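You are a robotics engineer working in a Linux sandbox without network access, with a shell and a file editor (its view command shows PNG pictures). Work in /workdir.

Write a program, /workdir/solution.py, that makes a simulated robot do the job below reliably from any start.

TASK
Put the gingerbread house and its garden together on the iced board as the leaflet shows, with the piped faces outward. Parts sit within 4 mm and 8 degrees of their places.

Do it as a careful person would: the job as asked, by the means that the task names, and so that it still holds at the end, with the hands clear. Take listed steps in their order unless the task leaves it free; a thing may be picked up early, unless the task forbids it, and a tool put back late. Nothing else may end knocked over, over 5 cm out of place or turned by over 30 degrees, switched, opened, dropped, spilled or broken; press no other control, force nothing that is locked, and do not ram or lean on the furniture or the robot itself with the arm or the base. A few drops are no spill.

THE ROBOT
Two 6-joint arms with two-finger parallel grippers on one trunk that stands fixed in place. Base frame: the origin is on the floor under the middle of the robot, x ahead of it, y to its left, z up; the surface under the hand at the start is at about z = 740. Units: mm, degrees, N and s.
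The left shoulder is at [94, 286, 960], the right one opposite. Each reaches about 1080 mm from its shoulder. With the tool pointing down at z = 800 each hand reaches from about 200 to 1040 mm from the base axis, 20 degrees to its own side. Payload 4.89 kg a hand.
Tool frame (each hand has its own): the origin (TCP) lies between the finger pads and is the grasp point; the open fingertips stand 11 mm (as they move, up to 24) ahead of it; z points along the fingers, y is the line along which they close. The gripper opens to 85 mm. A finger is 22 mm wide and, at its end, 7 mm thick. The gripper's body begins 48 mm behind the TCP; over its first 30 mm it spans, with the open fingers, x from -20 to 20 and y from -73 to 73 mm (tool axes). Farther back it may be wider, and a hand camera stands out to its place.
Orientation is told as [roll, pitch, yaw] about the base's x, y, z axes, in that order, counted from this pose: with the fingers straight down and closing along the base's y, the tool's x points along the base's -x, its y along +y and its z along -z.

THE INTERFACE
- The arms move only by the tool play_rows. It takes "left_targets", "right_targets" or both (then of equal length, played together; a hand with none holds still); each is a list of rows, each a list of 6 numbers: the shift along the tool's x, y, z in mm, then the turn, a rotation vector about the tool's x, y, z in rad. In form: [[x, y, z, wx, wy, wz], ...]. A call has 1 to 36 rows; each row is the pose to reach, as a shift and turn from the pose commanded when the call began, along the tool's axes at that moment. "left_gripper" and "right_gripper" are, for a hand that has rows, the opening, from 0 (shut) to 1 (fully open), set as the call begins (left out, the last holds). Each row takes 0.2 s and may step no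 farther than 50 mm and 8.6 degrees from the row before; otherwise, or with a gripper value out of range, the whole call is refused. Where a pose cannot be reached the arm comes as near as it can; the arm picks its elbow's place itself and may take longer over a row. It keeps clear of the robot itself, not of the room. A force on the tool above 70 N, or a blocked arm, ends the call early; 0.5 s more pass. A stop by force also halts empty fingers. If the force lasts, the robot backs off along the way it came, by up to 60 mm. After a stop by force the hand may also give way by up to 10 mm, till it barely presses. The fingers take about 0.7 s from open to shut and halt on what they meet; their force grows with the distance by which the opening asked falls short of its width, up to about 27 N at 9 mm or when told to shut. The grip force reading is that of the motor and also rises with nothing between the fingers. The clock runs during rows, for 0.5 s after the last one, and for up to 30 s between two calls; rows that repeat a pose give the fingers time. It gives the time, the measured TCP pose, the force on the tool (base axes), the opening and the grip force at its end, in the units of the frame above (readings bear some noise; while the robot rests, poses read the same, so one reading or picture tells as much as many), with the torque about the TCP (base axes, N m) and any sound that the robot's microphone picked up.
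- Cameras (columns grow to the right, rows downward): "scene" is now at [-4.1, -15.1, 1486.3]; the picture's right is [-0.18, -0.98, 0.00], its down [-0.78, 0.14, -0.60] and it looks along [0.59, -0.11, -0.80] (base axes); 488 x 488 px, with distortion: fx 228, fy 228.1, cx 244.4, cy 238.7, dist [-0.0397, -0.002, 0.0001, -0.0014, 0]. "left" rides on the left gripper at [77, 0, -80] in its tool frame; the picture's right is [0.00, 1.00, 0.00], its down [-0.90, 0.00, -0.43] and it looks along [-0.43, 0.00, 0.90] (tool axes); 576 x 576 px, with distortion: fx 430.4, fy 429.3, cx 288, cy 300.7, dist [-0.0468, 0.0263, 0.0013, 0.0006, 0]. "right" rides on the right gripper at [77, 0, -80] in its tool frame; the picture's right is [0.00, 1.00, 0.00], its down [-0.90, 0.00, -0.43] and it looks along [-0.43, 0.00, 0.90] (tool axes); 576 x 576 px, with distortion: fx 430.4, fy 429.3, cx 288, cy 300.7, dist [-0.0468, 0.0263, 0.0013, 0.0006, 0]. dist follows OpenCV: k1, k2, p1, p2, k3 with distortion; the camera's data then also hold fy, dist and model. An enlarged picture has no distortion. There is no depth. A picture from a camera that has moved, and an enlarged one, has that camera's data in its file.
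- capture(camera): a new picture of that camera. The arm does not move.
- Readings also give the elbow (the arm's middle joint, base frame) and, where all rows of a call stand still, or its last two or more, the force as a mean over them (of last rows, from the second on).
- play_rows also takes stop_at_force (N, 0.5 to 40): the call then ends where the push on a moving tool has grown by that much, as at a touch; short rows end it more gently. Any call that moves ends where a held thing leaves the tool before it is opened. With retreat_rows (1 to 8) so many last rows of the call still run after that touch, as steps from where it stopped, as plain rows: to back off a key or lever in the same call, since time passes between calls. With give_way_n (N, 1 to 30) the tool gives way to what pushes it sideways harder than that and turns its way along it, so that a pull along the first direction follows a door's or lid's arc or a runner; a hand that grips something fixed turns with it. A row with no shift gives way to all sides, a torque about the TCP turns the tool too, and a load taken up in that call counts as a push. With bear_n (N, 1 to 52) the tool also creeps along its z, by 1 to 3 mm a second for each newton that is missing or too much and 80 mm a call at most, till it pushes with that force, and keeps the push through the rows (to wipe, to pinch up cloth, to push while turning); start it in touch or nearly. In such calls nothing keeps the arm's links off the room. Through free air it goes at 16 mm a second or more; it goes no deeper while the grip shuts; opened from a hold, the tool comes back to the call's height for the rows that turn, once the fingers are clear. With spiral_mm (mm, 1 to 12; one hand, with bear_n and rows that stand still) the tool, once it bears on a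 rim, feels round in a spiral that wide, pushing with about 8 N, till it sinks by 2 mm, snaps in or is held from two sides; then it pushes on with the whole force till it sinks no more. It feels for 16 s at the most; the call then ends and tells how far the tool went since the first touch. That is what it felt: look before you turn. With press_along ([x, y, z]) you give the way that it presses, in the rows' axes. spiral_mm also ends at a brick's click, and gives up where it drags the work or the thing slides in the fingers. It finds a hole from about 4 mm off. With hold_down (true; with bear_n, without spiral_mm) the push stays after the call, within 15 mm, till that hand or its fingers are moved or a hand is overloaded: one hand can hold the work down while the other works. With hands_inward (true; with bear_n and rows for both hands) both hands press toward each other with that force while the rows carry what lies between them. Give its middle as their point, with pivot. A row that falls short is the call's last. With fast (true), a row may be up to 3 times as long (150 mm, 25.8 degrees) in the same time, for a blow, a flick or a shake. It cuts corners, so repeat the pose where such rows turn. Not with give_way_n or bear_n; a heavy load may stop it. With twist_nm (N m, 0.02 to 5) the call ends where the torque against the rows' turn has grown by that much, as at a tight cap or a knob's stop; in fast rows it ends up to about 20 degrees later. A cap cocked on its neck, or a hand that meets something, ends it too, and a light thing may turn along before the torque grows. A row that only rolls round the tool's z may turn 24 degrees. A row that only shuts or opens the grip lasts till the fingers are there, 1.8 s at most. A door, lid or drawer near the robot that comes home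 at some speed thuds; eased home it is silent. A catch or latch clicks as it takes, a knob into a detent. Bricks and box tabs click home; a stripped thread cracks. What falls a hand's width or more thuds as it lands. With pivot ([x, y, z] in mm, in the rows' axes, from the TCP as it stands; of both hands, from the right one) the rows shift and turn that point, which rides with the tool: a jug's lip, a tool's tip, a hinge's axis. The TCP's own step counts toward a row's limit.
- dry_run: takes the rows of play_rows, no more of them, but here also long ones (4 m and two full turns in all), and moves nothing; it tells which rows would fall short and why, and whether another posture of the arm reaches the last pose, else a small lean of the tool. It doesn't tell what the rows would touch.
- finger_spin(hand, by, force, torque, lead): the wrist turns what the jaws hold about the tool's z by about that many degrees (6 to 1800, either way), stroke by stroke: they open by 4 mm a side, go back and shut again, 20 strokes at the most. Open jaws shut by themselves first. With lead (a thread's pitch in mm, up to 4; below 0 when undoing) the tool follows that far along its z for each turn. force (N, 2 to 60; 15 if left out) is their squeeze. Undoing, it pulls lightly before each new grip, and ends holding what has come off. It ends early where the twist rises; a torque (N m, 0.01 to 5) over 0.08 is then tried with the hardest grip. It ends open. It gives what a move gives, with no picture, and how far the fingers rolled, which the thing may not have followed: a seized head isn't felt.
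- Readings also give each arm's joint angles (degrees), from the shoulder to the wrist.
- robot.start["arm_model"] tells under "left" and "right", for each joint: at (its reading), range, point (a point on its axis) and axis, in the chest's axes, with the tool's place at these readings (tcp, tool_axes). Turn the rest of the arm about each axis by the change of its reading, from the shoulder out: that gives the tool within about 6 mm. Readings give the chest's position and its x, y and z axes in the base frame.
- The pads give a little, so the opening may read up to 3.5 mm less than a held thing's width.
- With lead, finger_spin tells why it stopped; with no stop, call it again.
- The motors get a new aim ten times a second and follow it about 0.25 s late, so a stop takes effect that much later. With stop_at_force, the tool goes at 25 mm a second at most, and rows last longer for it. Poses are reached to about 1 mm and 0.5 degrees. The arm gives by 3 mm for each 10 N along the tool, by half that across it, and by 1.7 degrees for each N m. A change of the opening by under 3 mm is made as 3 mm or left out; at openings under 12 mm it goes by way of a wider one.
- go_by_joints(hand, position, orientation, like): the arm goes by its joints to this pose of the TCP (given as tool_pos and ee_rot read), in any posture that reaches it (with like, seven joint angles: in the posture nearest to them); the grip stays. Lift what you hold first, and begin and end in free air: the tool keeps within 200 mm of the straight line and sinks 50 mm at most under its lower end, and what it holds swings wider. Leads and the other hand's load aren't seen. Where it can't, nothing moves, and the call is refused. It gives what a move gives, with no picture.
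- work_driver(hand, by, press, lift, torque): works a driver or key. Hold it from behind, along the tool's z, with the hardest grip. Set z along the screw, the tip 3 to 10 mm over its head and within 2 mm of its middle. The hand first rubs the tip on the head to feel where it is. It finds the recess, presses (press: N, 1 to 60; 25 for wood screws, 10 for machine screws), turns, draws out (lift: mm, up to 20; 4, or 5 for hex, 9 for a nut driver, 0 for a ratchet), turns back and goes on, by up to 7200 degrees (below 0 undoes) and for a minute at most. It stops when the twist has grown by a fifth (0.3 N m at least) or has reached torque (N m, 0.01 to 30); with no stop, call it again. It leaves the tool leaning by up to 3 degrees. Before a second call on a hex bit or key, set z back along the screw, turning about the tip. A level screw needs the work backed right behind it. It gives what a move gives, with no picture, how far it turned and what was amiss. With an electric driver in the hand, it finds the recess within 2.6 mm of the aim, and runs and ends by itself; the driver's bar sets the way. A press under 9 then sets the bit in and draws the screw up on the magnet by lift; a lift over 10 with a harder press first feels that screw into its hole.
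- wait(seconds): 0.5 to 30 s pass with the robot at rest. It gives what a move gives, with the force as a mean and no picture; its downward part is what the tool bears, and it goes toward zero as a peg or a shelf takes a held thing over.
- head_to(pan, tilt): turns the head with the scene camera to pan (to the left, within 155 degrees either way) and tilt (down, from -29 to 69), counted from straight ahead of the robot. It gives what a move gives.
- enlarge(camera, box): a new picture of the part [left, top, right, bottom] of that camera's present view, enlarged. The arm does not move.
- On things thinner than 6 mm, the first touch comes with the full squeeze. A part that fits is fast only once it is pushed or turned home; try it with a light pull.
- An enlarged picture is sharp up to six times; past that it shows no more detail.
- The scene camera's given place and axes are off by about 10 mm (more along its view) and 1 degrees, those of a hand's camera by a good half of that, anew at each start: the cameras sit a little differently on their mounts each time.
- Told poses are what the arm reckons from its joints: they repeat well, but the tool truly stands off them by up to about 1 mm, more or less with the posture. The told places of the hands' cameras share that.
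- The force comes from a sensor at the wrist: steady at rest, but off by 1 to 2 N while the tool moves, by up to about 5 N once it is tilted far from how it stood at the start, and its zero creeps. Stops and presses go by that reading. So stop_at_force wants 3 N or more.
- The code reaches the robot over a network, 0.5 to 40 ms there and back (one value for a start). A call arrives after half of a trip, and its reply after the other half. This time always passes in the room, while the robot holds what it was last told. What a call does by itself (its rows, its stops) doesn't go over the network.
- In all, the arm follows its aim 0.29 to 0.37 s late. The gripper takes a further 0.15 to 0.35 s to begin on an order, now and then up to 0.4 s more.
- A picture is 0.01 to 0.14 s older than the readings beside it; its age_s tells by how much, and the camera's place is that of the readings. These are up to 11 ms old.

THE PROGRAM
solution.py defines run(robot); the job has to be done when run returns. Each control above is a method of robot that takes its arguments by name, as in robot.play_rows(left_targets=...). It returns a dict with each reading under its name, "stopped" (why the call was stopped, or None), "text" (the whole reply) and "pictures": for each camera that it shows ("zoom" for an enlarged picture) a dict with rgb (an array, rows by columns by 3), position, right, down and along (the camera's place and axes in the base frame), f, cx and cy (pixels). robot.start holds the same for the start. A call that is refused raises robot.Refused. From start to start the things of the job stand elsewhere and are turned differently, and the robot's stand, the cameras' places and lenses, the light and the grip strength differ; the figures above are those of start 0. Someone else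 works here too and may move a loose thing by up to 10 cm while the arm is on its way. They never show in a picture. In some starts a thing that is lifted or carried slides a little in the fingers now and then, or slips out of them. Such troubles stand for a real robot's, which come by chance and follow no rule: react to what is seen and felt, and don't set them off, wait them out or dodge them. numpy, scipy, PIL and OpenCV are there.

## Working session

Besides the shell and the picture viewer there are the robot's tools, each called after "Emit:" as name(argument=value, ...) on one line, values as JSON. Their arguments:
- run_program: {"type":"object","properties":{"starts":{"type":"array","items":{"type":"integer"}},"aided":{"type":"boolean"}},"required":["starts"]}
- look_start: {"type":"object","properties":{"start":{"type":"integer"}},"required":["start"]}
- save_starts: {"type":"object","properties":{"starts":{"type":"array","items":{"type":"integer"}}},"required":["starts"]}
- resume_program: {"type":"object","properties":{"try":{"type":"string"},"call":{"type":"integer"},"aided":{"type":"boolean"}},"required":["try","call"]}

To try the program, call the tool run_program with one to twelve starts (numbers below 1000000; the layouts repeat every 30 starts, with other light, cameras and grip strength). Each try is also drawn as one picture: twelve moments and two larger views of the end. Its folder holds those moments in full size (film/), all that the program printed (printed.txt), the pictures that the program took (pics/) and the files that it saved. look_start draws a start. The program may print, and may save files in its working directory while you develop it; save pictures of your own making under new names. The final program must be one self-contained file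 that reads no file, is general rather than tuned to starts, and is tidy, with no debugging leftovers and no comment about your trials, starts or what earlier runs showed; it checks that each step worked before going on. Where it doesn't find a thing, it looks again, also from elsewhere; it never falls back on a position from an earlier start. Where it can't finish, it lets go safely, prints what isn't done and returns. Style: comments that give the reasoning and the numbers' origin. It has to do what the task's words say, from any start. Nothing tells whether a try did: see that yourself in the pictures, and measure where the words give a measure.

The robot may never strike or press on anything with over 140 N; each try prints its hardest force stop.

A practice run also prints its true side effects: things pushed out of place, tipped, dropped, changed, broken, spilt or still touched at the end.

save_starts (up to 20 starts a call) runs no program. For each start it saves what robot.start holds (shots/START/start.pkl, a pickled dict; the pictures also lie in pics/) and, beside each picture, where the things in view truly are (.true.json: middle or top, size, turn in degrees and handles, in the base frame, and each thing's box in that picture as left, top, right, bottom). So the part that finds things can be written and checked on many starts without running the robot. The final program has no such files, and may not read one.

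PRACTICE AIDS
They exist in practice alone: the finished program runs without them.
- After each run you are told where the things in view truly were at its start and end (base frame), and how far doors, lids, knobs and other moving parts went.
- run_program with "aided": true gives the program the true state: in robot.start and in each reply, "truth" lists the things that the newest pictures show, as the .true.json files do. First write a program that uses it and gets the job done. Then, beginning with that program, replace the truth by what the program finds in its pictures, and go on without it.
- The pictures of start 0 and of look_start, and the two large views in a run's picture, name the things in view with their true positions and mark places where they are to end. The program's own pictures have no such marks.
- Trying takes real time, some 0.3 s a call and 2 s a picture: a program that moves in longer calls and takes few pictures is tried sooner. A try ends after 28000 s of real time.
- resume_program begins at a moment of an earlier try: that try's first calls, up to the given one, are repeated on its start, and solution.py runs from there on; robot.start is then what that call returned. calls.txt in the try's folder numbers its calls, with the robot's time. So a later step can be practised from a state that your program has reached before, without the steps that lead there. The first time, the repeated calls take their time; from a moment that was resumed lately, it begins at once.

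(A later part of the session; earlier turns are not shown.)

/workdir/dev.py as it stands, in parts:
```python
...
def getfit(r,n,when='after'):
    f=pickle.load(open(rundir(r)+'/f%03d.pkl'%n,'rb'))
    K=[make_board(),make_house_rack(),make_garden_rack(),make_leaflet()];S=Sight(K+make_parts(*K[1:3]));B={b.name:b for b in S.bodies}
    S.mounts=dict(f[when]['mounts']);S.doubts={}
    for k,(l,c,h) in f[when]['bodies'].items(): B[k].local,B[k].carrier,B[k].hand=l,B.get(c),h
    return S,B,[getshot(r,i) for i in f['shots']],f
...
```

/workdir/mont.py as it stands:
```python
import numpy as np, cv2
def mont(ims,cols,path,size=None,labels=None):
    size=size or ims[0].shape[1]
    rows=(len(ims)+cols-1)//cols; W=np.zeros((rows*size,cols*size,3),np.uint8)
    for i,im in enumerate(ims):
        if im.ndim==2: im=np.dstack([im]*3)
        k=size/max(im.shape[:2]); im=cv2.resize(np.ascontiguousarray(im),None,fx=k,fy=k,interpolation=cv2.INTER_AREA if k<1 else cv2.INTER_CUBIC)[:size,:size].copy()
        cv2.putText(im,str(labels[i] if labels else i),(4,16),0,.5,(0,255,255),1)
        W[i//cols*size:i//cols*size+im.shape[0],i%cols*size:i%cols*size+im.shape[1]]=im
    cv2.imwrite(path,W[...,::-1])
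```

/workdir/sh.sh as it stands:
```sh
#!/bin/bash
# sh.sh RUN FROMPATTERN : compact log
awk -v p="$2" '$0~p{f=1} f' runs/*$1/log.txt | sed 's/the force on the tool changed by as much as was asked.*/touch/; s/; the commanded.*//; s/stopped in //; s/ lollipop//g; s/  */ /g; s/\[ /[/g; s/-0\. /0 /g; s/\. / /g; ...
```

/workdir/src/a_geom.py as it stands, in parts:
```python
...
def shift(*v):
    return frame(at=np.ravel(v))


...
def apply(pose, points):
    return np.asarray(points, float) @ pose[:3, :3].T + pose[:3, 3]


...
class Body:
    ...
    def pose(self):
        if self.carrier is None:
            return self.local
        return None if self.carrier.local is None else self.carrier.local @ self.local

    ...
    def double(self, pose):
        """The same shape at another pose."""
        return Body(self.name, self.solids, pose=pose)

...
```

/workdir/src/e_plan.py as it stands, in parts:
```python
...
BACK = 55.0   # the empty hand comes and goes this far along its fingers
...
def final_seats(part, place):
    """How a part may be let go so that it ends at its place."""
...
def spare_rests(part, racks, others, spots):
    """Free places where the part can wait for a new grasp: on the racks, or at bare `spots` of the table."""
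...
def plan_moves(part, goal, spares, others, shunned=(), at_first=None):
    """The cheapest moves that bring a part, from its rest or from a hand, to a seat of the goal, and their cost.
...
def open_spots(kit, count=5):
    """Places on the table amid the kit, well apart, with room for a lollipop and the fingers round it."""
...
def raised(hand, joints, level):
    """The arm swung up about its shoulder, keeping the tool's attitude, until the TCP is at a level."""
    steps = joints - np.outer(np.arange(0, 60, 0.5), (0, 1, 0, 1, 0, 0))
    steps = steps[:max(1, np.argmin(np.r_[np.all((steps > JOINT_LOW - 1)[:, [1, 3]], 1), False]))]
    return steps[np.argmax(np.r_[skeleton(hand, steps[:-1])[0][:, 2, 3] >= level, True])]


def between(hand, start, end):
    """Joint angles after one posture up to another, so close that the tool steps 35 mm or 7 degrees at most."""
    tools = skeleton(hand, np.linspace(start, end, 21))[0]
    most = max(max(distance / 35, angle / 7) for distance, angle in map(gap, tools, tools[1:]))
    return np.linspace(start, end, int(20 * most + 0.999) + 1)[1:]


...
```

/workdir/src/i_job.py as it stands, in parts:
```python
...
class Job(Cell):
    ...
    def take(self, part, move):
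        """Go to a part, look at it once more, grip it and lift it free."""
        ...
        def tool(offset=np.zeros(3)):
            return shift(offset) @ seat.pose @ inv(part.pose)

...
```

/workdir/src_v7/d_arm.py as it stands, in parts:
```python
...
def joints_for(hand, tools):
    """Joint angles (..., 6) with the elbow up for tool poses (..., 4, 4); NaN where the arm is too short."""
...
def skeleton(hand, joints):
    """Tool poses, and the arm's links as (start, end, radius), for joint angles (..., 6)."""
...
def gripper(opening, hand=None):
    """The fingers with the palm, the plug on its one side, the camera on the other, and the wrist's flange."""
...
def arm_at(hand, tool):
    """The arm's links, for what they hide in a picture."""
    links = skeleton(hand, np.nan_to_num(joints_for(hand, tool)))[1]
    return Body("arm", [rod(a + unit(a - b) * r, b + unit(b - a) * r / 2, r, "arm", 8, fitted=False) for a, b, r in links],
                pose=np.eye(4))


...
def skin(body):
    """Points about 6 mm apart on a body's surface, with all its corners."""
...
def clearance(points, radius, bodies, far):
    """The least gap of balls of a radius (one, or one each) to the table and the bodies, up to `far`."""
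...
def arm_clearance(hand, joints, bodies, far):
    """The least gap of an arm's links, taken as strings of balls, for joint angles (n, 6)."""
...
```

```bash
cd /workdir && cat src/f_find.py
```

```text
# ------------------------------------------------------------------- searching
# To find a thing anywhere, the pictures are mapped onto level planes over all that the arms can reach.

CELL = 4.0
PLANE = np.stack(np.meshgrid(np.arange(150, 1250, CELL), np.arange(-850, 850, CELL), 0, indexing="ij"), -1)[:, :, 0]


def plan_view(sight, shot, height):
    """The colours of a shot on the level plane at a height over the table, and where they are valid."""
    pixels = shot.pixels(apply(inv(sight.eye(shot)), PLANE + Z * (TABLE + height))).clip(-9, 9999).astype(np.float32)
    valid = np.ones(shot.size[::-1], np.uint8)
    for body in shot.limbs:
        for corners in (apply(sight.seen_from(shot, body), solid.corners) for solid in body.solids):
            if corners[:, 2].min() > 5:
                cv2.fillConvexPoly(valid, cv2.convexHull(shot.pixels(corners).astype(np.int32)), 0)
    valid = cv2.erode(valid, np.ones((21, 21), np.uint8), borderValue=0)
    return shot.colours(pixels), cv2.remap(valid, pixels[..., 0], pixels[..., 1], cv2.INTER_NEAREST)


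def slopes(sight, shots, material, height):
    """Per cell of a plane, the direction in which a material's cue rises, as a vector up to 1 long."""
    # From afar, wood must be told from biscuit as well as from the table: it is the yellower of the two.
    feature, least = (lambda c: c[..., 1] - c[..., 2], 14) if material == "wood" else CUES[material]
    total, count = np.zeros((*PLANE.shape[:2], 2), np.float32), 0.3
    for shot in shots:
        colours, valid = plan_view(sight, shot, height)
        slope = np.stack(np.gradient(cv2.GaussianBlur(feature(colours), (0, 0), 1.2)), -1) * valid[..., None]
        total += slope / np.sqrt(np.sum(slope ** 2, -1, keepdims=True) + (least / 3) ** 2)
        count = count + valid[..., None]
    return cv2.GaussianBlur((total / count).astype(np.float32), (0, 0), 0.8).transpose(2, 0, 1)


def peaks(scores, count, apart):
    """The indices of the highest points of a map that lie some cells apart."""
    scores = scores.copy()
    for _ in range(count):
        i, j = np.unravel_index(scores.argmax(), scores.shape)
        yield i, j
        scores[max(i - apart, 0):i + apart + 1, max(j - apart, 0):j + apart + 1] = -np.inf


def likely_poses(sight, shots, body, count=3):
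    """Poses on the table at which the edges of a body's plainest material lie on steps of that material's cue."""
    material = {"board": "sheet", "leaflet": "ink"}.get(body.name, "wood")
    probes = []
    for solid in (*body.solids, *body.marks):
        for point, along in solid.edges[:, :2] if solid.material == material else ():
            across = unit(np.cross(along, Z))
            probes.append((point, across * np.sign(across @ (point - solid.corners.mean(0)))))
    points, outward = np.moveaxis(np.random.default_rng(0).permutation(probes)[:90], 1, 0)
    heights = (points[:, 2] / 16).round() * 16
    rim = int(np.linalg.norm(points[:, :2], axis=1).max() / CELL) + 2
    maps = {h: np.pad(slopes(sight, shots, material, h), ((0, 0), (rim, rim), (rim, rim))) for h in set(heights)}
    rows, columns = PLANE.shape[:2]
    angles = np.arange(0, 360, 4)
    scores = np.zeros((len(angles), *PLANE[::2, ::2].shape[:2]), np.float32)
    for score, angle in zip(scores, angles):
        cells = (apply(turn(Z, angle), points) / CELL).round().astype(int) + rim
        for (i, j, _), (x, y, _), h in zip(cells, apply(turn(Z, angle), outward).tolist(), heights):
            slope = maps[h][:, i:i + rows:2, j:j + columns:2]
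            score -= x * slope[0] + y * slope[1]
    return [shift(PLANE[2 * i, 2 * j] + Z * TABLE) @ turn(Z, angles[scores[:, i, j].argmax()])
            for i, j in peaks(scores.max(0), count, 2)]


def likely_balls(sight, shots, colour, area, count=4):
    """Places, in an area of the plane, of round spots that have more of a colour than nearly all around them."""
    weights = np.float32((1, -2, 1) if colour == "red" else (-0.2, 1.2, -1))
    heights = BALL + np.array([0, RACK_FLOOR, 20])  # on the table, on a rack, on its rails or the board
    scores = []
    for height in heights:
        total, seen = 0, 1
        for shot in shots:
            colours, valid = plan_view(sight, shot, height)
            tint = cv2.GaussianBlur(colours @ weights, (0, 0), 0.9)
            ring = [np.roll(tint, (4.4 * heading(a)[:2]).round().astype(int), (0, 1)) for a in range(0, 360, 45)]
            total, seen = total + (tint - np.sort(ring, 0)[-2]).clip(0) * valid, seen + valid
        scores.append(total / seen * area)
    scores = np.array(scores)
    return [PLANE[i, j] + Z * (TABLE + heights[scores[:, i, j].argmax()]) for i, j in peaks(scores.max(0), count, 5)]


def streaks(sight, shot, ball, ways):
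    """For directions from a lollipop's ball, how much like its stick the picture looks there.

    The stick is a pale bar that ends at the right length. It may be lighter or darker than what lies behind it,
    but unlike a shadow it has sharp edges. Where it would be in view and isn't, that counts against the direction.
    """
    def colours(points):
        return np.log(shot.colours(shot.pixels(points).clip(-9, 9999)) + 12)

    def edge(points, outward):
        """From 0 to 1, how plainly the colour changes within 1 mm of some points, more than it does on either side."""
        profile = np.array([colours(points + outward * mm) for mm in np.arange(-3, 4) * 0.7])
        steps = np.linalg.norm(profile[2:] - profile[:-2], axis=-1)
        excess = (steps[1:-1].max(0) - 0.5 * (steps[0] + steps[-1]) - 0.015).clip(0)
        return excess / (excess + 0.05)

    pose = sight.seen_from(shot, ball)
    along = ways[:, None] @ pose[:3, :3].T
    ray = unit(pose[:3, 3] + along * STICK)
    aside = unit(cross(ray, along))
    onward = cross(aside, ray)
    # The tip's outline lies a little beyond its middle when it is seen at a slant.
    stick = pose[:3, 3] + (along * STICK + onward * 2.5 * np.abs(dot(along, ray))[..., None]) * np.linspace(0.3, 1, 12)[:, None]
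    inner = colours(stick - onward * 1.5)
    # Warm light tints the stick, but then wood, whose rails are as wide as it is, shows still stronger colour.
    behind = np.minimum(*(np.ptp(colours(stick + side * aside * 5), axis=-1) for side in (-1, 1)))
    pale = ((np.maximum(behind, 0.75) - np.ptp(inner, axis=-1)) / 0.15).clip(0, 1)
    left, right = (edge(stick[:, :-1] + side * aside * 3, side * aside) for side in (-1, 1))
    score = np.c_[(left + right + np.minimum(left, right)) / 3, 2 * edge(stick[:, -1:], onward)] * pale - 0.25
    # A coarse depth map round the ball tells which places are hidden.
    size = 1.5 * shot.f / pose[2, 3]
    cells, which = np.unique((shot.pixels(stick) / size).round() @ (1, 1j), return_inverse=True)
    pixels = np.c_[cells.real, cells.imag] * size
    depth = np.where(shot.shows(pixels, 6), sight.cast(shot, shot.rays(pixels))[0], 0)[which.reshape(score.shape)]
    seen = depth > np.linalg.norm(stick, axis=-1) - 1.5
    score[:, 2:] -= 3 * (np.linalg.norm(inner[:, 2:] - inner[:, 1:-1], axis=-1) - 0.2).clip(0, 0.3) * seen[:, 1:-1] * seen[:, :-2]
    return np.sum(score * seen, 1) * np.sqrt(1 - dot(along, ray)[:, 0] ** 2)  # a foreshortened bar proves less


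def fit_lollipop(sight, shots, part, cameras, trust):
    """Fit the ball, turn the stick to the streak that runs from it, and fit the whole.

    The `cameras` are trued on the ball, so that each of them sees the stick start at the right place. To leave
    the old place of its tip, the stick needs a streak that is better by `trust`. Returns the share of the outline
    that matches.
    """
    ball = Body("ball", part.solids[:1], pose=shift(part.pose[:3, 3]), hand=part.hand)
    others = Sight([ball if body is part else body for body in sight.bodies])
    others.mounts = sight.mounts
    pixels = int(max(6 * shot.f / np.linalg.norm(sight.seen_from(shot, ball)[:3, 3]) for shot in shots))
    others.fit(shots, [ball], {ball: (5, 1 if part.hand else 5, 5, 0, 0, 0), **cameras}, (pixels + 4, pixels // 2 + 3, 4, 2))
    old = unit(apply(part.pose, -Z * STICK) - ball.pose[:3, 3])
    k = np.arange(8000) + 0.5  # directions about 2.3 degrees apart
    ways = np.sqrt(1 - (1 - k / 4000) ** 2)[:, None] * heading(137.508 * k) + (k / 4000 - 1)[:, None] * Z
    ways = ways[ways @ old > (0.3 if trust else -1)]
    # The stick can't run into anything, but for a hole that it is in already.
    ends = apply(shots[0].tools[part.hand] @ ball.pose if part.hand else ball.pose, ways * (STICK - 4))
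    room = [body.distance(apply(inv(body.pose), ends)) for body in sight.bodies
            if body.pose is not None and not body.hand and body is not part]
    ways = np.r_[[old], ways[np.min([ends[:, 2] - TABLE, *room], 0) > -1]]
    off = np.degrees(np.arccos((ways @ old).clip(-1, 1)))
    scores = sum(streaks(others, shot, ball, ways) for shot in shots)
    axis = -ways[np.argmax(scores - trust * np.minimum(off / 15, 1) ** 2)] @ part.pose[:3, :3]
    part.set(ball.pose @ frame(part.pose[:3, :3]) @ turn_between(Z, axis), part.carrier, part.hand)
    return sight.fit(shots, [part], {part: (0.5, 0.5, 0.5, 3, 3, 0)}, (5, 3, 2))[part]


class Traces:
    """Where a shot shows a material's colour that the known bodies don't account for (1), and where it doesn't (-1)."""

    def __init__(self, sight, shot, material):
        self.shot, self.eye = shot, sight.eye(shot)
        red, green, blue = np.moveaxis(shot.rgb, 2, 0)
        scale = shot.f / (self.eye[2, 3] - TABLE)  # pixels to the mm, roughly

        def patch(mm):
            return cv2.getStructuringElement(cv2.MORPH_ELLIPSE, [int(mm * scale / 2) * 2 + 3] * 2)

        redness = red - 2 * green + blue  # about nothing on white, grey and wood
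        if material == "sugar":  # a narrow pale band, which its stripes make redder than what lies on either side
            band = cv2.morphologyEx(cv2.GaussianBlur(redness, (0, 0), 2 * scale), cv2.MORPH_TOPHAT, patch(22))
            hue = np.minimum((band - 5) / 4, (blue - 0.55 * red) / 15)
        elif material == "biscuit":  # it comes to 0.12 or more, and wood in shade to 0.03
            hue = (redness / (red + green + blue + 30) - 0.07) / 0.035
        else:
            hue = (ratio(green, red) - 0.14) / 0.06
        whole = cv2.morphologyEx(hue.clip(-1, 1), cv2.MORPH_CLOSE, patch(7))  # over the piping
        self.piping = cv2.morphologyEx(np.log(blue + 25), cv2.MORPH_TOPHAT, patch(7)) > 0.3
        columns, rows = (np.arange(1, size, 3) for size in shot.size)
        depth, hit = sight.cast(shot, shot.rays(np.stack(np.meshgrid(columns, rows), -1).reshape(-1, 2)))
        known, depth = (np.kron(v.reshape(len(rows), -1), np.ones((3, 3)))[:shot.size[1], :shot.size[0]]
                        for v in (np.isin(hit, ("green",) if material == "green" else ("biscuit", "red")), np.minimum(depth, 9999)))
        self.known = cv2.dilate(known, patch(5)) > 0
        self.signs, self.depth = np.where(self.known, np.minimum(whole, 0), whole), cv2.erode(depth, patch(2))

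    def at(self, points, values):
        """The values of a map at points of the base frame; 0 where a point is hidden or out of view."""
        seen = apply(inv(self.eye), points).astype(np.float32)
        pixels = self.shot.pixels(seen).round().astype(int)
        column, row = np.moveaxis(pixels.clip(0, self.shot.size - 1), -1, 0)
        return values[row, column] * (self.shot.shows(pixels, 8) & (dot(seen, seen) < (self.depth[row, column] + 4) ** 2))


def inner_points(part, spacing, inset=0.0):
    """A grid on the part's middle plane."""
    xs, zs = (np.arange(-100, 130, spacing) + spacing / 3 for _ in range(2))
    grid = np.stack(np.meshgrid(xs, 0, zs), -1).reshape(-1, 3)
    return grid[np.max([part.distance(grid + inset * way) for way in (X, -X, Z, -Z)], 0) <= 0]


def likely_place(traces, part, area):
    """Where most of a part's colour is unaccounted for, in an area of the plane."""
    heights = np.array([6, 16, 28, 45, 70])
    scores = np.zeros((len(heights), *area.shape), np.float32)
    for score, height in zip(scores, heights):
        points = PLANE[area] + Z * (TABLE + height)
        score[area] = (sum(trace.at(points, trace.signs) for trace in traces) - 0.5).clip(0)
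        score[:] = cv2.GaussianBlur(score, (0, 0), part.radius / 3 / CELL)
    k, i, j = np.unravel_index(scores.argmax(), scores.shape)
    return PLANE[i, j] + Z * (TABLE + heights[k])


def covering_poses(traces, part, place):
    """Poses near a place in which a part covers the traces best, found by a random search that narrows down."""
    rng, flat = np.random.default_rng(0), part.kind != "candy"
    points = inner_points(part, part.radius / 12 if flat else 3) - part.middle

    def cover(turns, middles):
        spread = points @ turns.as_matrix().transpose(0, 2, 1) + middles[:, None]
        total = np.minimum(spread[..., 2].min(1) - TABLE, 0) / 10
        for trace in traces:  # each view counts by the area that the part has in it
            facing = np.abs(dot(turns.apply(Y), unit(middles - trace.eye[:3, 3]))) + 0.15 if flat else 1
            total = total + trace.at(spread, trace.signs).mean(1) * facing
        return total

    turns, middles = Rotation.random(600, rng), place + rng.normal(0, 0.2 * part.radius, (600, 3))
    scores = cover(turns, middles)
    for count, step in ((300, 0.2), (120, 0.12), (50, 0.07), (25, 0.04), (25, 0.02)):
        best = np.argsort(-scores)[:count]
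        turns, middles, scores = turns[best], middles[best], scores[best]
        for _ in range(25):
            size = step * rng.random((count, 1)) * 2
            new = (Rotation.from_rotvec(size * rng.normal(size=(count, 3))) * turns,
                   middles + size * part.radius * 0.6 * rng.normal(size=(count, 3)))
            tried = cover(*new)
            better = tried > scores
            turns[better], middles[better], scores[better] = new[0][better], new[1][better], tried[better]
    poses = []
    for k in np.argsort(-scores):
        pose = frame(turns[k].as_matrix(), middles[k]) @ shift(-part.middle)
        if all(pose[:3, 2 * flat] @ other[:3, 2 * flat] < 0.94 for other in poses):
            poses.append(pose)
    return poses[:4]


def fallen_pose(sight, shots, traces, part, place):
    """The pose of a biscuit or the candy stick near a place, however it lies; None if it isn't there."""
    poses, tried = covering_poses(traces, part, place), [(1.2, None)]  # a perfect match scores 2
    poses.append(part.upended(poses[0]))  # that covers nearly the same
    for pose in poses:
        part.set(pose, pivot=part.middle)
        share = sight.fit(shots, [part], {part: (4, 4, 4, 6, 6, 6)}, (8, 5, 3, 2))[part]
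        signs = np.array([trace.at(apply(part.pose, inner_points(part, 3)), trace.signs) for trace in traces])
        tried.append((share + signs.sum() / max(np.abs(signs).sum(), signs.shape[1]), part.pose))
    part.set(None)
    return max(tried, key=lambda entry: entry[0])[1]


def piped_in_front(traces, part, pose):
    """Whether the piping is on the front of a biscuit at a pose. It covers at least 3% of its face."""
    points, votes = inner_points(part, 1.5, 4), 0
    for trace in traces:
        facing = unit(apply(pose, part.middle) - trace.eye[:3, 3]) @ pose[:3, 1]
        face = apply(pose, points - Y * 3.5 * np.sign(facing))
        votes += facing ** 3 * trace.at(face, (trace.piping - 0.02) * (trace.signs > 0)).sum()
    return votes > 0


def find_stand(sight, shots, body):
    """Find the board, a rack or the leaflet anywhere, with what it carries; tells whether that worked."""
    seen = [body] + [other for other in sight.bodies if other.carrier is body]
    angles = (0,) if body.name == "leaflet" else (0, 180)  # a half turn doesn't change the others' outlines
    mounts = sight.mounts
    tried = [(0.62, None, mounts)]  # the least share of the outlines that has to match
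    for pose in likely_poses(sight, shots, body):
        for angle in angles:
            body.set(pose @ turn(Z, angle))
            sight.mounts = dict(mounts)
            shares = sight.fit(shots, seen, {body: (15, 15, 0, 0, 0, 5), **sight.doubts}, (12, 7, 4, 2))
            tried.append((np.mean(list(shares.values())), body.pose, sight.mounts))
        if max(entry[0] for entry in tried) > 0.75:
            break
    _, body.local, sight.mounts = max(tried, key=lambda entry: entry[0])
    return body.pose is not None
```

```bash
cd /workdir && cat hooks.py dev.py | head -150; cat runs/045_start113/printed.txt | tail -30; ./sh.sh 045_start113 "make red" 220 | head -60
```

```text
# ---- dev hooks
import pickle, time, traceback, os
np.set_printoptions(suppress=True, precision=2, linewidth=170)
_LOG = open('log.txt', 'w'); _N = [0]; _ROBOT = [None]; _JOB = [None]; _SHOTS = {}; _TRUTH = [None]
def log(*a):
    print(*a, file=_LOG, flush=True)
def _deg(p): return to_step(p) * [1, 1, 1, 57.3, 57.3, 57.3]
def _state(S): return dict(mounts=dict(S.mounts), bodies={b.name: (b.local, b.carrier.name if b.carrier else None, b.hand) for b in S.bodies})
_shoot = Arms.shoot
def shoot(self, camera, box=None):
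    s = _shoot(self, camera, box); s.n = len(_SHOTS); _SHOTS[s.n] = 1
    pickle.dump(dict(camera=camera, told=s.told, f=s.f, centre=s.centre, rgb=s.rgb.clip(0, 255).round().astype('u1'), tools=s.tools, w={h: self.width(h) for h in HANDS}, truth=_TRUTH[0]), open('s%03d.pkl' % s.n, 'wb'))
    return s
Arms.shoot = shoot
_fit = Sight.fit
def fit(self, shots, bodies, free, reaches=(10, 6, 3, 2)):
    if not _JOB[0] or self is not _JOB[0].sight or self.doubts and len(bodies) < 9: return _fit(self, shots, bodies, free, reaches)
    a = _state(self); r = _fit(self, shots, bodies, free, reaches); b = _state(self); _N[0] += 1
    pickle.dump(dict(before=a, after=b, shots=[s.n for s in shots], bodies=[x.name for x in bodies], free={getattr(k, 'name', k): v for k, v in free.items()}, reaches=reaches), open('f%03d.pkl' % _N[0], 'wb'))
    log('   fit', _N[0], [s.n for s in shots][:3], *['%s %s %.2f;' % (k.name, _deg(inv(a['bodies'][k.name][0]) @ k.local).round(1), r.get(k, -1)) for k in free if not isinstance(k, str)], 'max %.2f' % max([v for k, v in r.items() if not k.hand] or [0]))
    return r
Sight.fit = fit
_read = Arms.read
_CALL = [0]
def read(self, reply):
    r = _read(self, reply)
    if r: log('   STOP call', _CALL[0], r[:130], reply['left_ft_force'], reply['right_ft_force'])
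    if reply.get('sound'): log('   SOUND', reply['sound'])
    return r
Arms.read = read
_jaws = Arms.jaws
def jaws(self, hand, opening):
    _jaws(self, hand, opening)
    if self.squeeze(hand) > .5 or opening < 8 or 19.9 < opening < 23: log('   jaws %.1f -> %.1f, %.1f N' % (opening, self.width(hand), self.reading[hand + '_grip_force']))
Arms.jaws = jaws
class _Count:
    def __init__(s, r): s.r = r; s.start = r.start; s.Refused = r.Refused
    def __getattr__(s, k):
        def f(**kw):
            _CALL[0] += 1; r = getattr(s.r, k)(**kw); _TRUTH[0] = r.get('truth'); return r
        return f
def _wrap(cls, name, after=None):
    f = getattr(cls, name)
    def g(self, *a, **k):
        t = time.time(); log(name, 'call', _CALL[0], *[x.name if isinstance(x, Body) else (x.hand, 'last' if x.last else 'spare' if x.put else 'RESCUE w%.0f slant %.0f' % (x.grasp.width, np.degrees(np.arccos(min(1, abs(x.grasp.tool[1, 1]))))), 'tilt %d/%d' % tuple(np.degrees(np.arccos(-(s.pose @ x.grasp.tool)[2, 2].clip(-1, 1))) if s else -1 for s in (x.take, x.put))) if isinstance(x, Move) else x if isinstance(x, str) else '' for x in a])
        r = f(self, *a, **k)
        if after: after(self, r, *a)
        if time.time() - t > (10 if name == 'plan' else 80): log('  ', name, 'took %.0fs' % (time.time() - t))
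        return r
    setattr(cls, name, g)
def _placed(job, r, part, shots, last=True):
    if last: log('   => off', _deg(inv(job.board.pose @ part.place) @ part.pose).round(1), '%.2f' % job.astray(part))
def _surveyed(job, r):
    log('   mounts', *[_deg(job.sight.mounts[h]) for h in HANDS]); log('  ', *['%s %s %.1f;' % (b.name, b.pose[:3, 3].round(1), bearing(b.pose[:3, 0])) for b in job.kit + job.parts[-2:] if b.pose is not None])
_wrap(Job, 'take', lambda j, r, p, m: log('   width %.1f force %.1f' % (j.arms.width(m.hand), j.arms.reading[m.hand + '_grip_force'])))
_wrap(Job, 'put'); _wrap(Job, 'lay'); _wrap(Job, 'peer', lambda j, r, p, t: log('   idle at', j.arms.tools[OTHER[p.hand]][:3, 3].round())); _wrap(Job, 'check', _placed); _wrap(Job, 'search', lambda j, r, *a: _surveyed(j, r)); _wrap(Job, 'plan', lambda j, r, *a: log('   cost %.1f moves %d' % (r[0], len(r[1])))); _wrap(Job, 'survey', _surveyed); _wrap(Arms, 'feel_in', lambda a, r, h: log('   ', str(a.reading['stopped'])[:200]))
_wrap(Job, 'hand_over', lambda j, r, p: log('   handed', p.hand, j.arms.width(p.hand), j.arms.squeeze(p.hand)))
def _found(j, r, p, shots):
    if r and p.kind != 'lollipop':
        c = apply(p.pose, p.middle); T = sorted(_TRUTH[0] or [], key=lambda t: np.linalg.norm(c - t['centre']))[:1]
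        log('   found', c.round(1), 'y', p.pose[:3, 1], 'z', p.pose[:3, 2], *[(t['name'], (c - t['centre']).round(1), t.get('tilt'), t.get('yaw')) for t in T])
    else: log('   found', r)
_wrap(Job, 'find', _found); _wrap(Job, 'face'); _wrap(Job, 'inspect')
_init = Job.__init__
def init(self, robot):
    _init(self, robot); _JOB[0] = self
Job.__init__ = init
_minit = Mishap.__init__
def minit(self, *a):
    log('MISHAP call', _CALL[0], *a); Exception.__init__(self, *a)
Mishap.__init__ = minit
_run = run
def run(robot):
    t = time.time()
    try: _run(_Count(robot))
    except Exception: log(traceback.format_exc()[-900:]); print(traceback.format_exc()[-190:])
    log('real %.0fs' % (time.time() - t))
import glob,pickle,os,sys,json,time
for _f in sorted(glob.glob('/workdir/src/*.py')): exec(compile(open(_f).read(),_f,'exec'))
from mont import mont
np.set_printoptions(suppress=True,precision=2,linewidth=170)
def draw(sight,shot,bodies=None,scale=2,reach=2,gam=.8,box=None):
    box=np.array(box if box is not None else [0,0,*shot.size])
    im=cv2.resize((255*(shot.rgb.clip(0,255)/255)**gam).astype('u1')[box[1]:box[3],box[0]:box[2]],None,fx=scale,fy=scale,interpolation=cv2.INTER_CUBIC)
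    for b in sight.bodies if bodies is None else bodies:
        if b.pose is None or not len(b.edges): continue
        o=sight.outline(shot,b);p=o[0];t,f=sight.match(shot,b,o,reach);px=shot.pixels(apply(sight.seen_from(shot,b),p))
        for a,ok in zip(px,f):
            c=tuple(int(v) for v in ((a-box[:2]+.5)*scale-.5)*16);cv2.circle(im,c,12,(0,255,255) if ok else (255,0,255),-1,cv2.LINE_AA,4)
    return im
def unpack(d):
    s=Shot.__new__(Shot);s.camera=d['camera'];s.told=d['told'];s.f=d['f'];s.centre=d['centre'];s.rgb=d['rgb'].astype('f4');s.size=np.array(s.rgb.shape[1::-1]);s.tools=d['tools']
    w=d['w'] if isinstance(d['w'],dict) else dict(left=85,right=85);s.limbs=[b for h in HANDS for b in (gripper(min(round(w[h]),85),h),arm_at(h,s.tools[h]))]
    return s
def survey(s):
    return [unpack(d) for d in pickle.load(open(sorted(glob.glob(f'/workdir/runs/*_start{s}/survey.pkl'))[-1],'rb'))]
def truth(s):
    T={}
    for c in('scene','left','right'):
        for t in json.load(open(f'/workdir/shots/{s%30}/pics/000_{c}.true.json'))['things']: T[t['name'],tuple(t['centre'])]=t
    return list(T.values())
def world(s):
    T=truth(s);P=lambda t:shift(*t['centre'][:2],740)@turn(Z,t['yaw'])
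    K=board,A,B,leaf=[make_board(),make_house_rack(),make_garden_rack(),make_leaflet()];PARTS=make_parts(A,B)
    board.set(P([t for t in T if t['name'][:4]=='iced'][0]))
    l=[t for t in T if t['name']=='leaflet'];leaf.set(P(l[0] if l else dict(centre=[980,-53],yaw=-141)))
    A.set(P([t for t in T if t['name']=='door gable'][0])@shift(0,-30,0))
    a,b=[[t for t in T if t['name'].startswith(k)][0] for k in('tall','short')]
    B.set(P(dict(centre=(np.array(a['centre'])+b['centre'])/2,yaw=a['yaw'])))
    for p in PARTS[-2:]:
        t=[t for t in T if t['name']==p.name]
        if t: t=t[0];p.truth=t;p.set(shift(t['centre'])@turn(Z,t['yaw']-90)@turn(Y,t['tilt'])@shift(0,0,30-11.5))
    return K,PARTS
SV=[2,10,22,26,6,19,28,24,27,9]

def rundir(r): return sorted(glob.glob('/workdir/runs/*'+str(r)))[-1]
def getshot(r,n): return unpack(pickle.load(open(rundir(r)+'/s%03d.pkl'%n,'rb')))
def getfit(r,n,when='after'):
    f=pickle.load(open(rundir(r)+'/f%03d.pkl'%n,'rb'))
    K=[make_board(),make_house_rack(),make_garden_rack(),make_leaflet()];S=Sight(K+make_parts(*K[1:3]));B={b.name:b for b in S.bodies}
    S.mounts=dict(f[when]['mounts']);S.doubts={}
    for k,(l,c,h) in f[when]['bodies'].items(): B[k].local,B[k].carrier,B[k].hand=l,B.get(c),h
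    return S,B,[getshot(r,i) for i in f['shots']],f
def deg(p): return to_step(p)*[1,1,1,57.3,57.3,57.3]
Trying again, as the right hand has no clear way.
Trying again, as the right hand has no clear way.
Trying again, as the right hand has no clear way.
Trying again, as the right hand has no clear way.
Trying again, as the right hand has no clear way.
Trying again, as the right hand has no clear way.
Trying again, as the right hand has no clear way.
Trying again, as the right hand has no clear way.
Trying again, as the right hand has no clear way.
Trying again, as the right hand has no clear way.
Trying again, as the right hand has no clear way.
Trying again, as the right hand has no clear way.
Stopped, as the red lollipop can't be brought to its place.
Not in place: red lollipop, yellow lollipop.
```

```bash
cd /workdir && grep -n -E "^(plan|take|put|lay|MISHAP|search|survey|   cost|   board)" runs/045_start113/log.txt | cut -c1-230 | (head -14; echo ...; tail -52); ls runs/045_start113 | grep '^f[0-9]' | tail -2; ls runs/045_start113 | grep -v -E '^[sf][0-9]'
```

```text
1:survey call 0
14:   board [ 785.7 -214.1  739.6] 78.3; house rack [ 841.4 -515.6  738.8] 99.1; garden rack [817.4  79.5 739.5] 88.9; leaflet [ 537.1 -232.8  742. ] 91.7; red lollipop [612.5  60.9 750.2] 17.1; yellow lollipop [848.5  15.4 760.7]
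16:plan call 65 red lollipop 
17:   cost 6.7 moves 1
18:plan call 65 yellow lollipop 
19:   cost 6.5 moves 1
20:plan call 65 right wall 
21:   cost 0.9 moves 1
22:take call 67 right wall ('right', 'last', 'tilt 0/0')
26:put call 80 right wall ('right', 'last', 'tilt 0/0') right wall
35:plan call 103 left wall 
36:   cost 1.8 moves 1
37:take call 103 left wall ('right', 'last', 'tilt 30/30')
41:put call 116 left wall ('right', 'last', 'tilt 30/30') left wall
...
f102.pkl
f103.pkl
calls.txt
film
film.png
log.txt
pics
printed.txt
solution.py
```

```bash
cd /workdir && tail -62 runs/045_start113/log.txt | cut -c1-170 | head -30; cat > t.py <<'E'
from dev import *
S,B,shots,f=getfit('045_start113',103)
print({k:(b.pose[:3,3].round(),b.hand) for k,b in B.items()})
K=S.bodies[:4];part=B['red lollipop'];others=[b for b in S.bodies if b is not part]
spares=spare_rests(part,K[1:3],others,open_spots(K))
c,m=plan_moves(part,final_seats(part,K[0].pose@part.place),spares,others)
m=m[0];print(c,m.hand,m.grasp.cost)
goal=m.take.pose@m.grasp.tool@shift(0,0,-BACK);print(goal,joints_for('right',goal))
tools=shots[0].tools
print(tools['right'],joints_for('right',tools['right']),tools['left'])
pickle.dump((goal,tools),open('h1.pkl','wb'))
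hand='right';points=skin(gripper(32))[::2]
bodies=S.bodies+[gripper(85).double(tools['left']),arm_at('left',tools['left'])]
def room(joints):
    finer = np.r_[joints, (joints[1:] + joints[:-1]) / 2]
    hand_room = min(clearance(apply(tool, points), 0, bodies, 30) for tool in skeleton(hand, finer)[0])
    return np.array([hand_room, arm_clearance(hand, finer, bodies, 30)])
foot=joints_for(hand,goal);print(room(foot[None]))
for away in (0*Z,60*Z,-60*goal[:3,2]):
    knee=joints_for(hand,shift(away)@goal)
    for level in (940,1100,1300):
        leg=np.r_[[foot],between(hand,foot,knee),between(hand,knee,raised(hand,knee,level))]
        print(away,level,room(leg),[room(j[None]).round() for j in leg[:12]])
E
OMP_NUM_THREADS=1 python3 t.py
```

```text
   width 22.1 force 1.9
put call 477 red lollipop ('right', 'last', 'tilt 53/29') red lollipop
MISHAP call 477 the right hand has no clear way
   fit 92 [186] red lollipop [-0.   0.1 -0.  -0.3  0.5  0. ] 0.99; max 0.00
plan call 478 red lollipop 
   cost 1.5 moves 1
put call 478 red lollipop ('right', 'last', 'tilt 30/30') red lollipop
MISHAP call 478 the right hand has no clear way
   fit 93 [187] red lollipop [-0.   0.1 -0.  -0.1  0.   0. ] 1.00; max 0.00
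plan call 479 red lollipop 
   cost 7.4 moves 1
put call 479 red lollipop ('right', 'last', 'tilt 30/30') red lollipop
MISHAP call 479 the right hand has no clear way
   fit 94 [188] red lollipop [-0.   0.1 -0.  -0.1  0.   0. ] 0.99; max 0.00
plan call 480 red lollipop 
   cost 7.6 moves 1
put call 480 red lollipop ('right', 'last', 'tilt 30/30') red lollipop
MISHAP call 480 the right hand has no clear way
   fit 95 [189] red lollipop [-0.   0.1 -0.  -0.1 -0.1  0. ] 0.99; max 0.00
plan call 481 red lollipop 
   cost 8.4 moves 2
put call 482 red lollipop ('right', 'spare', 'tilt 30/30') red lollipop
MISHAP call 482 the right hand has no clear way
   fit 96 [190] red lollipop [-0.   0.1 -0.  -0.1  0.1  0. ] 0.99; max 0.00
plan call 483 red lollipop 
   cost 8.4 moves 2
put call 483 red lollipop ('right', 'spare', 'tilt 30/30') red lollipop
MISHAP call 483 the right hand has no clear way
   fit 97 [191] red lollipop [-0.   0.1 -0.  -0.1 -0.  -0. ] 1.00; max 0.00
plan call 484 red lollipop 
{'board': (array([ 785., -215.,  739.]), None), 'house rack': (array([ 842., -515.,  738.]), None), 'garden rack': (array([817.,  80., 739.]), None), 'leaflet': (array([ 537., -233.,  742.]), None), 'right wall': (array([ 764., -170.,  755.]), None), 'left wall': (array([ 749., -248.,  755.]), None), 'door gable': (array([ 794., -217.,  755.]), None), 'window gable': (array([ 717., -200.,  755.]), None), 'right roof': (array([ 770., -141.,  815.]), None), 'left roof': (array([ 741., -277.,  815.]), None), 'candy stick': (array([ 757., -209.,  886.]), None), 'tall tree': (array([ 814., -321.,  755.]), None), 'short tree': (array([ 854., -128.,  755.]), None), 'fence': (array([ 865., -231.,  755.]), None), 'red lollipop': (array([-5., -0., 18.]), 'right'), 'yellow lollipop': (array([848.,  15.,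 761.]), None)}Traceback (most recent call last):
  File "/workdir/t.py", line 6, in <module>
    c,m=plan_moves(part,final_seats(part,K[0].pose@part.place),spares,others)
        ~~~~~~~~~~^^^^^^^^^^^^^^^^^^^^^^^^^^^^^^^^^^^^^^^^^^^^^^^^^^^^^^^^^^^
  File "/workdir/src/e_plan.py", line 226, in plan_moves
    holds = [part.hold(), part.grasp] if part.hand else []
             ~~~~~~~~~^^
  File "/workdir/src/b_model.py", line 160, in hold
    return self.grasp._replace(tool=inv(self.pose))
           ^^^^^^^^^^^^^^^^^^^
AttributeError: 'NoneType' object has no attribute '_replace'
```

View /workdir/runs/045_start113/film.png

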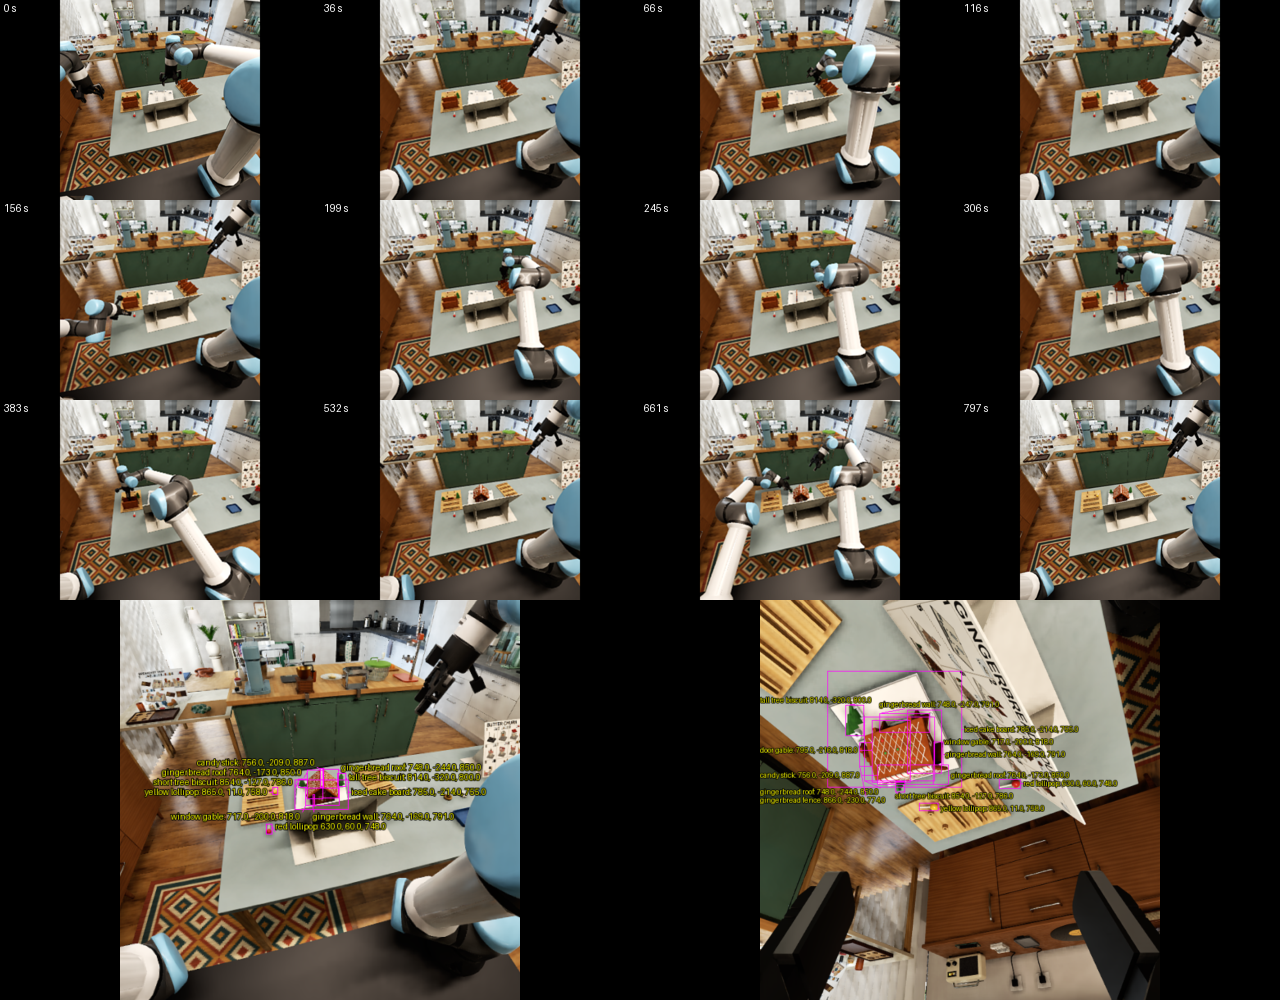

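```bash
cd /workdir && cat > t.py <<'E'
from dev import *
S,B,shots,f=getfit('045_start113',93)
part=B['red lollipop'];others=[b for b in S.bodies if b is not part]
tools=shots[0].tools
print(tools['right'],joints_for('right',tools['right']),tools['left'])
hand='right';points=np.r_[skin(gripper(22))[::2],apply(part.pose,skin(part))]
bodies=others+[gripper(85).double(tools['left']),arm_at('left',tools['left'])]
def room(joints):
    finer = np.r_[joints, (joints[1:] + joints[:-1]) / 2]
    hand_room = min(clearance(apply(tool, points), 0, bodies, 30) for tool in skeleton(hand, finer)[0])
    return np.array([hand_room, arm_clearance(hand, finer, bodies, 30)])
goal=tools['right']
foot=joints_for(hand,goal);print(room(foot[None]))
for away in (0*Z,60*Z,-60*goal[:3,2],120*Z):
    knee=joints_for(hand,shift(away)@goal)
    for level in (940,1100,1300):
        leg=np.r_[[foot],between(hand,foot,knee),between(hand,knee,raised(hand,knee,level))]
        print(away,level,room(leg),leg[-1].round(),skeleton(hand,leg[-1])[0][:3,3].round(),*[room(j[None]).round() for j in leg[:12]])
E
OMP_NUM_THREADS=1 python3 t.py; tail -75 runs/045_start113/log.txt | cut -c1-170 | head -16
```

```text
[[  0.56  -0.33   0.76 601.32]
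 [ -0.2   -0.94  -0.27  64.65]
 [  0.8   -0.    -0.59 798.1 ]
 [  0.     0.     0.     1.  ]] [  45.16   52.68   93.61  176.41  136.67 -128.55] [[  -0.38    0.89    0.26  500.4 ]
 [   0.73    0.46   -0.5   403.3 ]
 [  -0.56   -0.     -0.83 1307.9 ]
 [   0.      0.      0.      1.  ]]
[23.73 25.45]
[0. 0. 0.] 940 [ 23.73 -29.83] [  45.   38.   94.  161.  137. -129.] [600.  64. 944.] [24. 25.] [30.  9.] [30. -6.] [ 30. -21.] [ 30. -30.] [ 30. -10.]
[0. 0. 0.] 1100 [ 23.73 -28.55] [  45.   21.   94.  144.  137. -129.] [ 567.   31. 1103.] [24. 25.] [30.  6.] [ 30. -12.] [ 30. -29.] [ 30. -17.] [30. 17.] [30 30] [30 30] [30 30] [30 30]
[0. 0. 0.] 1300 [ 23.73 -30.08] [  45.   -5.   94.  118.  137. -129.] [ 458.  -79. 1301.] [24. 25.] [30.  7.] [ 30. -10.] [ 30. -27.] [ 30. -23.] [30. 10.] [30 30] [30 30] [30 30] [30 30] [30 30] [30 30]
[ 0.  0. 60.] 940 [ 23.73 -27.94] [  45.   38.   94.  162.  137. -129.] [598.  61. 940.] [24. 25.] [30. 10.] [30. -5.] [ 30. -18.] [ 30. -28.] [ 30. -14.]
[ 0.  0. 60.] 1100 [ 23.73 -27.42] [  45.   20.   94.  145.  137. -129.] [ 564.   27. 1102.] [24. 25.] [30. 10.] [30. -5.] [ 30. -20.] [ 30. -24.] [30. -2.] [30. 29.] [30 30] [30 30] [30 30] [30 30]
[ 0.  0. 60.] 1300 [ 23.73 -29.07] [  45.   -6.   94.  118.  137. -129.] [ 453.  -85. 1302.] [24. 25.] [30. 10.] [30. -5.] [ 30. -21.] [ 30. -22.] [30.  5.] [30 30] [30 30] [30 30] [30 30] [30 30] [30 30]
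[-45.51  16.13  35.61] 940 [23.73  2.55] [  49.   36.   97.  159.  139. -123.] [552.  77. 942.] [24. 25.] [30 30] [30 30] [30. 22.] [30.  8.] [30.  8.] [30. 21.]
[-45.51  16.13  35.61] 1100 [23.73  2.79] [  49.   18.   97.  141.  139. -123.] [ 520.   39. 1100.] [24. 25.] [30 30] [30 30] [30. 18.] [30.  3.] [30. 18.] [30 30] [30 30] [30 30] [30 30] [30 30]
[-45.51  16.13  35.61] 1300 [23.73  2.3 ] [  49.  -10.   97.  113.  139. -123.] [ 409.  -89. 1301.] [24. 25.] [30 30] [30 30] [30. 18.] [30.  2.] [30. 17.] [30 30] [30 30] [30 30] [30 30] [30 30] [30 30]
[  0.   0. 120.] 940 [ 23.73 -28.03] [  45.   38.   94.  162.  137. -129.] [599.  63. 942.] [24. 25.] [30.  9.] [30. -7.] [ 30. -21.] [ 30. -27.] [ 30. -12.]
[  0.   0. 120.] 1100 [ 23.73 -28.03] [  45.   21.   94.  145.  137. -129.] [ 567.   30. 1101.] [24. 25.] [30.  9.] [30. -7.] [ 30. -21.] [ 30. -27.] [30. -5.] [30. 27.] [30 30] [30 30] [30 30] [30 30]
[  0.   0. 120.] 1300 [ 23.73 -28.03] [  45.   -6.   94.  118.  137. -129.] [ 456.  -82. 1302.] [24. 25.] [30.  9.] [30. -7.] [ 30. -21.] [ 30. -27.] [30. -2.] [30 30] [30 30] [30 30] [30 30] [30 30] [30 30]
   fit 85 [171, 172, 173] fence [-4.   0.2 -1.6 -0.1  0.2  0.3] 0.88; board [-0.2  0.1  0.   0.   0.  -0.1] 0.84; max 0.94
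   fit 86 [174, 175, 176] fence [ 0.2  0.2  0.1 -0.   0.1  0.2] 0.91; board [-0.3 -0.1  0.2  0.   0.  -0. ] 0.84; max 0.95
check call 459 fence  
   fit 87 [177, 178, 179] fence [-0.   0.4 -0.2  0.9  0.   0.2] 0.94; board [ 0.2  0.  -0.3  0.   0.  -0. ] 0.85; max 0.95
   => off [-0.   0.4 -0.2  0.9  0.   0.2] 0.12
plan call 459 red lollipop 
   cost 6.5 moves 1
take call 460 red lollipop ('right', 'last', 'tilt 53/29')
   fit 88 [180, 181, 182] garden rack [ 0.1  0.  -0.2  0.   0.   0. ] 1.00; max 1.00
   fit 89 [180, 181, 182] red lollipop [ 0.1  0.1  0.1  0.9 -0.1  0. ] 0.99; max 0.99
   jaws 21.5 -> 22.1, 1.9 N
   fit 90 [183, 184, 185] max 0.00
   fit 91 [183, 184, 185] red lollipop [-0.2 -0.  -0.1  0.6  1.2  0. ] 0.83; max 0.00
   width 22.1 force 1.9
put call 477 red lollipop ('right', 'last', 'tilt 53/29') red lollipop
MISHAP call 477 the right hand has no clear way
```

```bash
cd /workdir && cat planf.py ed.py smoke.py build.py; for s in 102 109; do echo == $s; grep -n -B7 -A7 -E "MISHAP.*(clear way|let go)" runs/045_start$s/log.txt | cut -c1-170; done
```

```text
from dev import *
def desc(p,m):
    t=m.put.pose@m.grasp.tool;t0=m.take.pose@m.grasp.tool
    return '%s%d/%d'%(m.hand[0].upper(),np.degrees(np.arccos(-t0[2,2].clip(-1,1))),np.degrees(np.arccos(-t[2,2].clip(-1,1))))+('T' if p.kind=='lollipop' and m.put.pose[2,3]<765 else '')+('s%.1f'%m.put.cost if m.put.cost else '')
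first,last=map(int,sys.argv[1:3])
for s in map(int,sys.argv[3:]):
    K,P=world(s);out=[];t0=time.time();spots=open_spots(K)
    for i,p in enumerate(P):
        if p.pose is None: out.append('-');continue
        if first<=i<=last:
            others=[b for b in K+P if b is not p and b.pose is not None];args=p,final_seats(p,K[0].pose@p.place),spare_rests(p,K[1:3],others,spots),others
            c,mv=plan_moves(*args);out.append('+'.join(desc(p,m) for m in mv)+'(%.0f)'%c)
        p.set(K[0].pose@p.place)
    print(s,K[0].pose[:2,3].round(),round(bearing(K[0].pose[:3,0])),'  '.join(out),'%.0fs'%(time.time()-t0),flush=True)
def sub(f,a,b,n=1):
    f='/workdir/src/'+[x for x in __import__('os').listdir('/workdir/src') if x.startswith(f+'_')][0]
    s=open(f).read(); assert s.count(a)>=1,(f,a)
    if n==1: assert s.count(a)==1,(f,a,s.count(a))
    open(f,'w').write(s.replace(a,b))
def cut(f,a,b,new):
    "replace from the start of a up to (not including) b"
    f='/workdir/src/'+[x for x in __import__('os').listdir('/workdir/src') if x.startswith(f+'_')][0]
    s=open(f).read(); assert s.count(a)==1,(a,s.count(a)); i=s.index(a); j=s.index(b,i) if b else len(s)
    open(f,'w').write(s[:i]+new+s[j:])
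import pickle,runpy
class R:
    class Refused(Exception): pass
    start=pickle.load(open('shots/0/start.pkl','rb'))
    def __getattr__(s,k):
        def f(**kw): raise R.Refused('smoke '+k)
        return f
runpy.run_path('solution.py')['run'](R())
import sys,glob
fs=sorted(glob.glob('/workdir/src/*.py'))
args=sys.argv[1:]
if args and args[0].startswith('-'):
    fs=[f for f in fs if f.split('/')[-1][0]<=args[0][1]];args=args[1:]
open('/workdir/solution.py','w').write(''.join(open(f).read() for f in fs+args))
== 102
206-   fit 91 [174, 175, 176] red lollipop [-0.2  0.  -0.2 -1.3  2.2  0. ] 0.96; max 0.96
207-   jaws 21.5 -> 22.1, 0.5 N
208-   jaws 21.2 -> 21.4, 1.7 N
209-   fit 92 [177, 178, 179] max 0.00
210-   fit 93 [177, 178, 179] red lollipop [-0.1  0.1 -0.  -0.5  2.5 -0. ] 0.96; max 0.00
211-   width 21.4 force 1.6
212-put call 473 red lollipop ('left', 'last', 'tilt 32/51') red lollipop
213:MISHAP call 473 the left hand has no clear way
214-   fit 94 [180] red lollipop [-0.  -0.  -0.  -0.3 -0.1  0. ] 1.00; max 0.00
215-plan call 474 red lollipop 
216-   cost 10.4 moves 2
217-put call 475 red lollipop ('left', 'spare', 'tilt 48/48') red lollipop
218-peer call 477 red lollipop 
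219-   idle at [ 499. -404. 1308.]
220-   fit 95 [181, 182, 183] garden rack [ 0.5  0.2 -0.2  0.   0.  -0.1] 0.94; max 0.94
== 109
220-   width 18.5 force 0.0
221-lay call 514 red lollipop ('right', 'spare', 'tilt 30/30') red lollipop
222-check call 522 red lollipop  
223-   fit 93 [192, 193, 194] board [ 0.2  0.8  0.5  0.   0.  -0.1] 0.88; house rack [-0.9  0.3 -0.3  0.   0.   0.1] 0.98; max 0.98
224-   fit 94 [192, 193, 194] red lollipop [ 0.  -0.   0.  -0.9 -0.3  0. ] 0.02; max 0.02
225-   fit 95 [195, 196, 197] board [ 0.6  0.1  0.1  0.   0.  -0.1] 0.78; house rack [-0.7  0.  -0.3  0.   0.   0. ] 0.97; max 0.97
226-   fit 96 [195, 196, 197] red lollipop [ 0.  -0.  -0.  -0.7 -0.4 -0. ] 0.01; max 0.01
227:MISHAP call 530 the red lollipop isn't where it was let go
228-search call 530 red lollipop 
229-   fit 97 [198, 199, 200] board [-0.9 -0.8  0.   0.   0.   0.1] 0.81; max 0.96
230-   fit 98 [198, 199, 200] house rack [-0.   0.5  0.   0.   0.  -0. ] 1.00; max 1.00
231-   fit 99 [198, 199, 200] garden rack [-0.8  0.6  0.   0.   0.  -0. ] 0.87; max 0.87
232-   fit 100 [198, 199, 200] leaflet [-0.5 -0.6  0.   0.   0.   0.1] 0.80; max 0.80
233-find call 545 red lollipop 
234-   fit 101 [198, 199, 200] red lollipop [ 0.1 -0.1  0.  -1.7 -1.8  0. ] 0.98; max 0.98
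```

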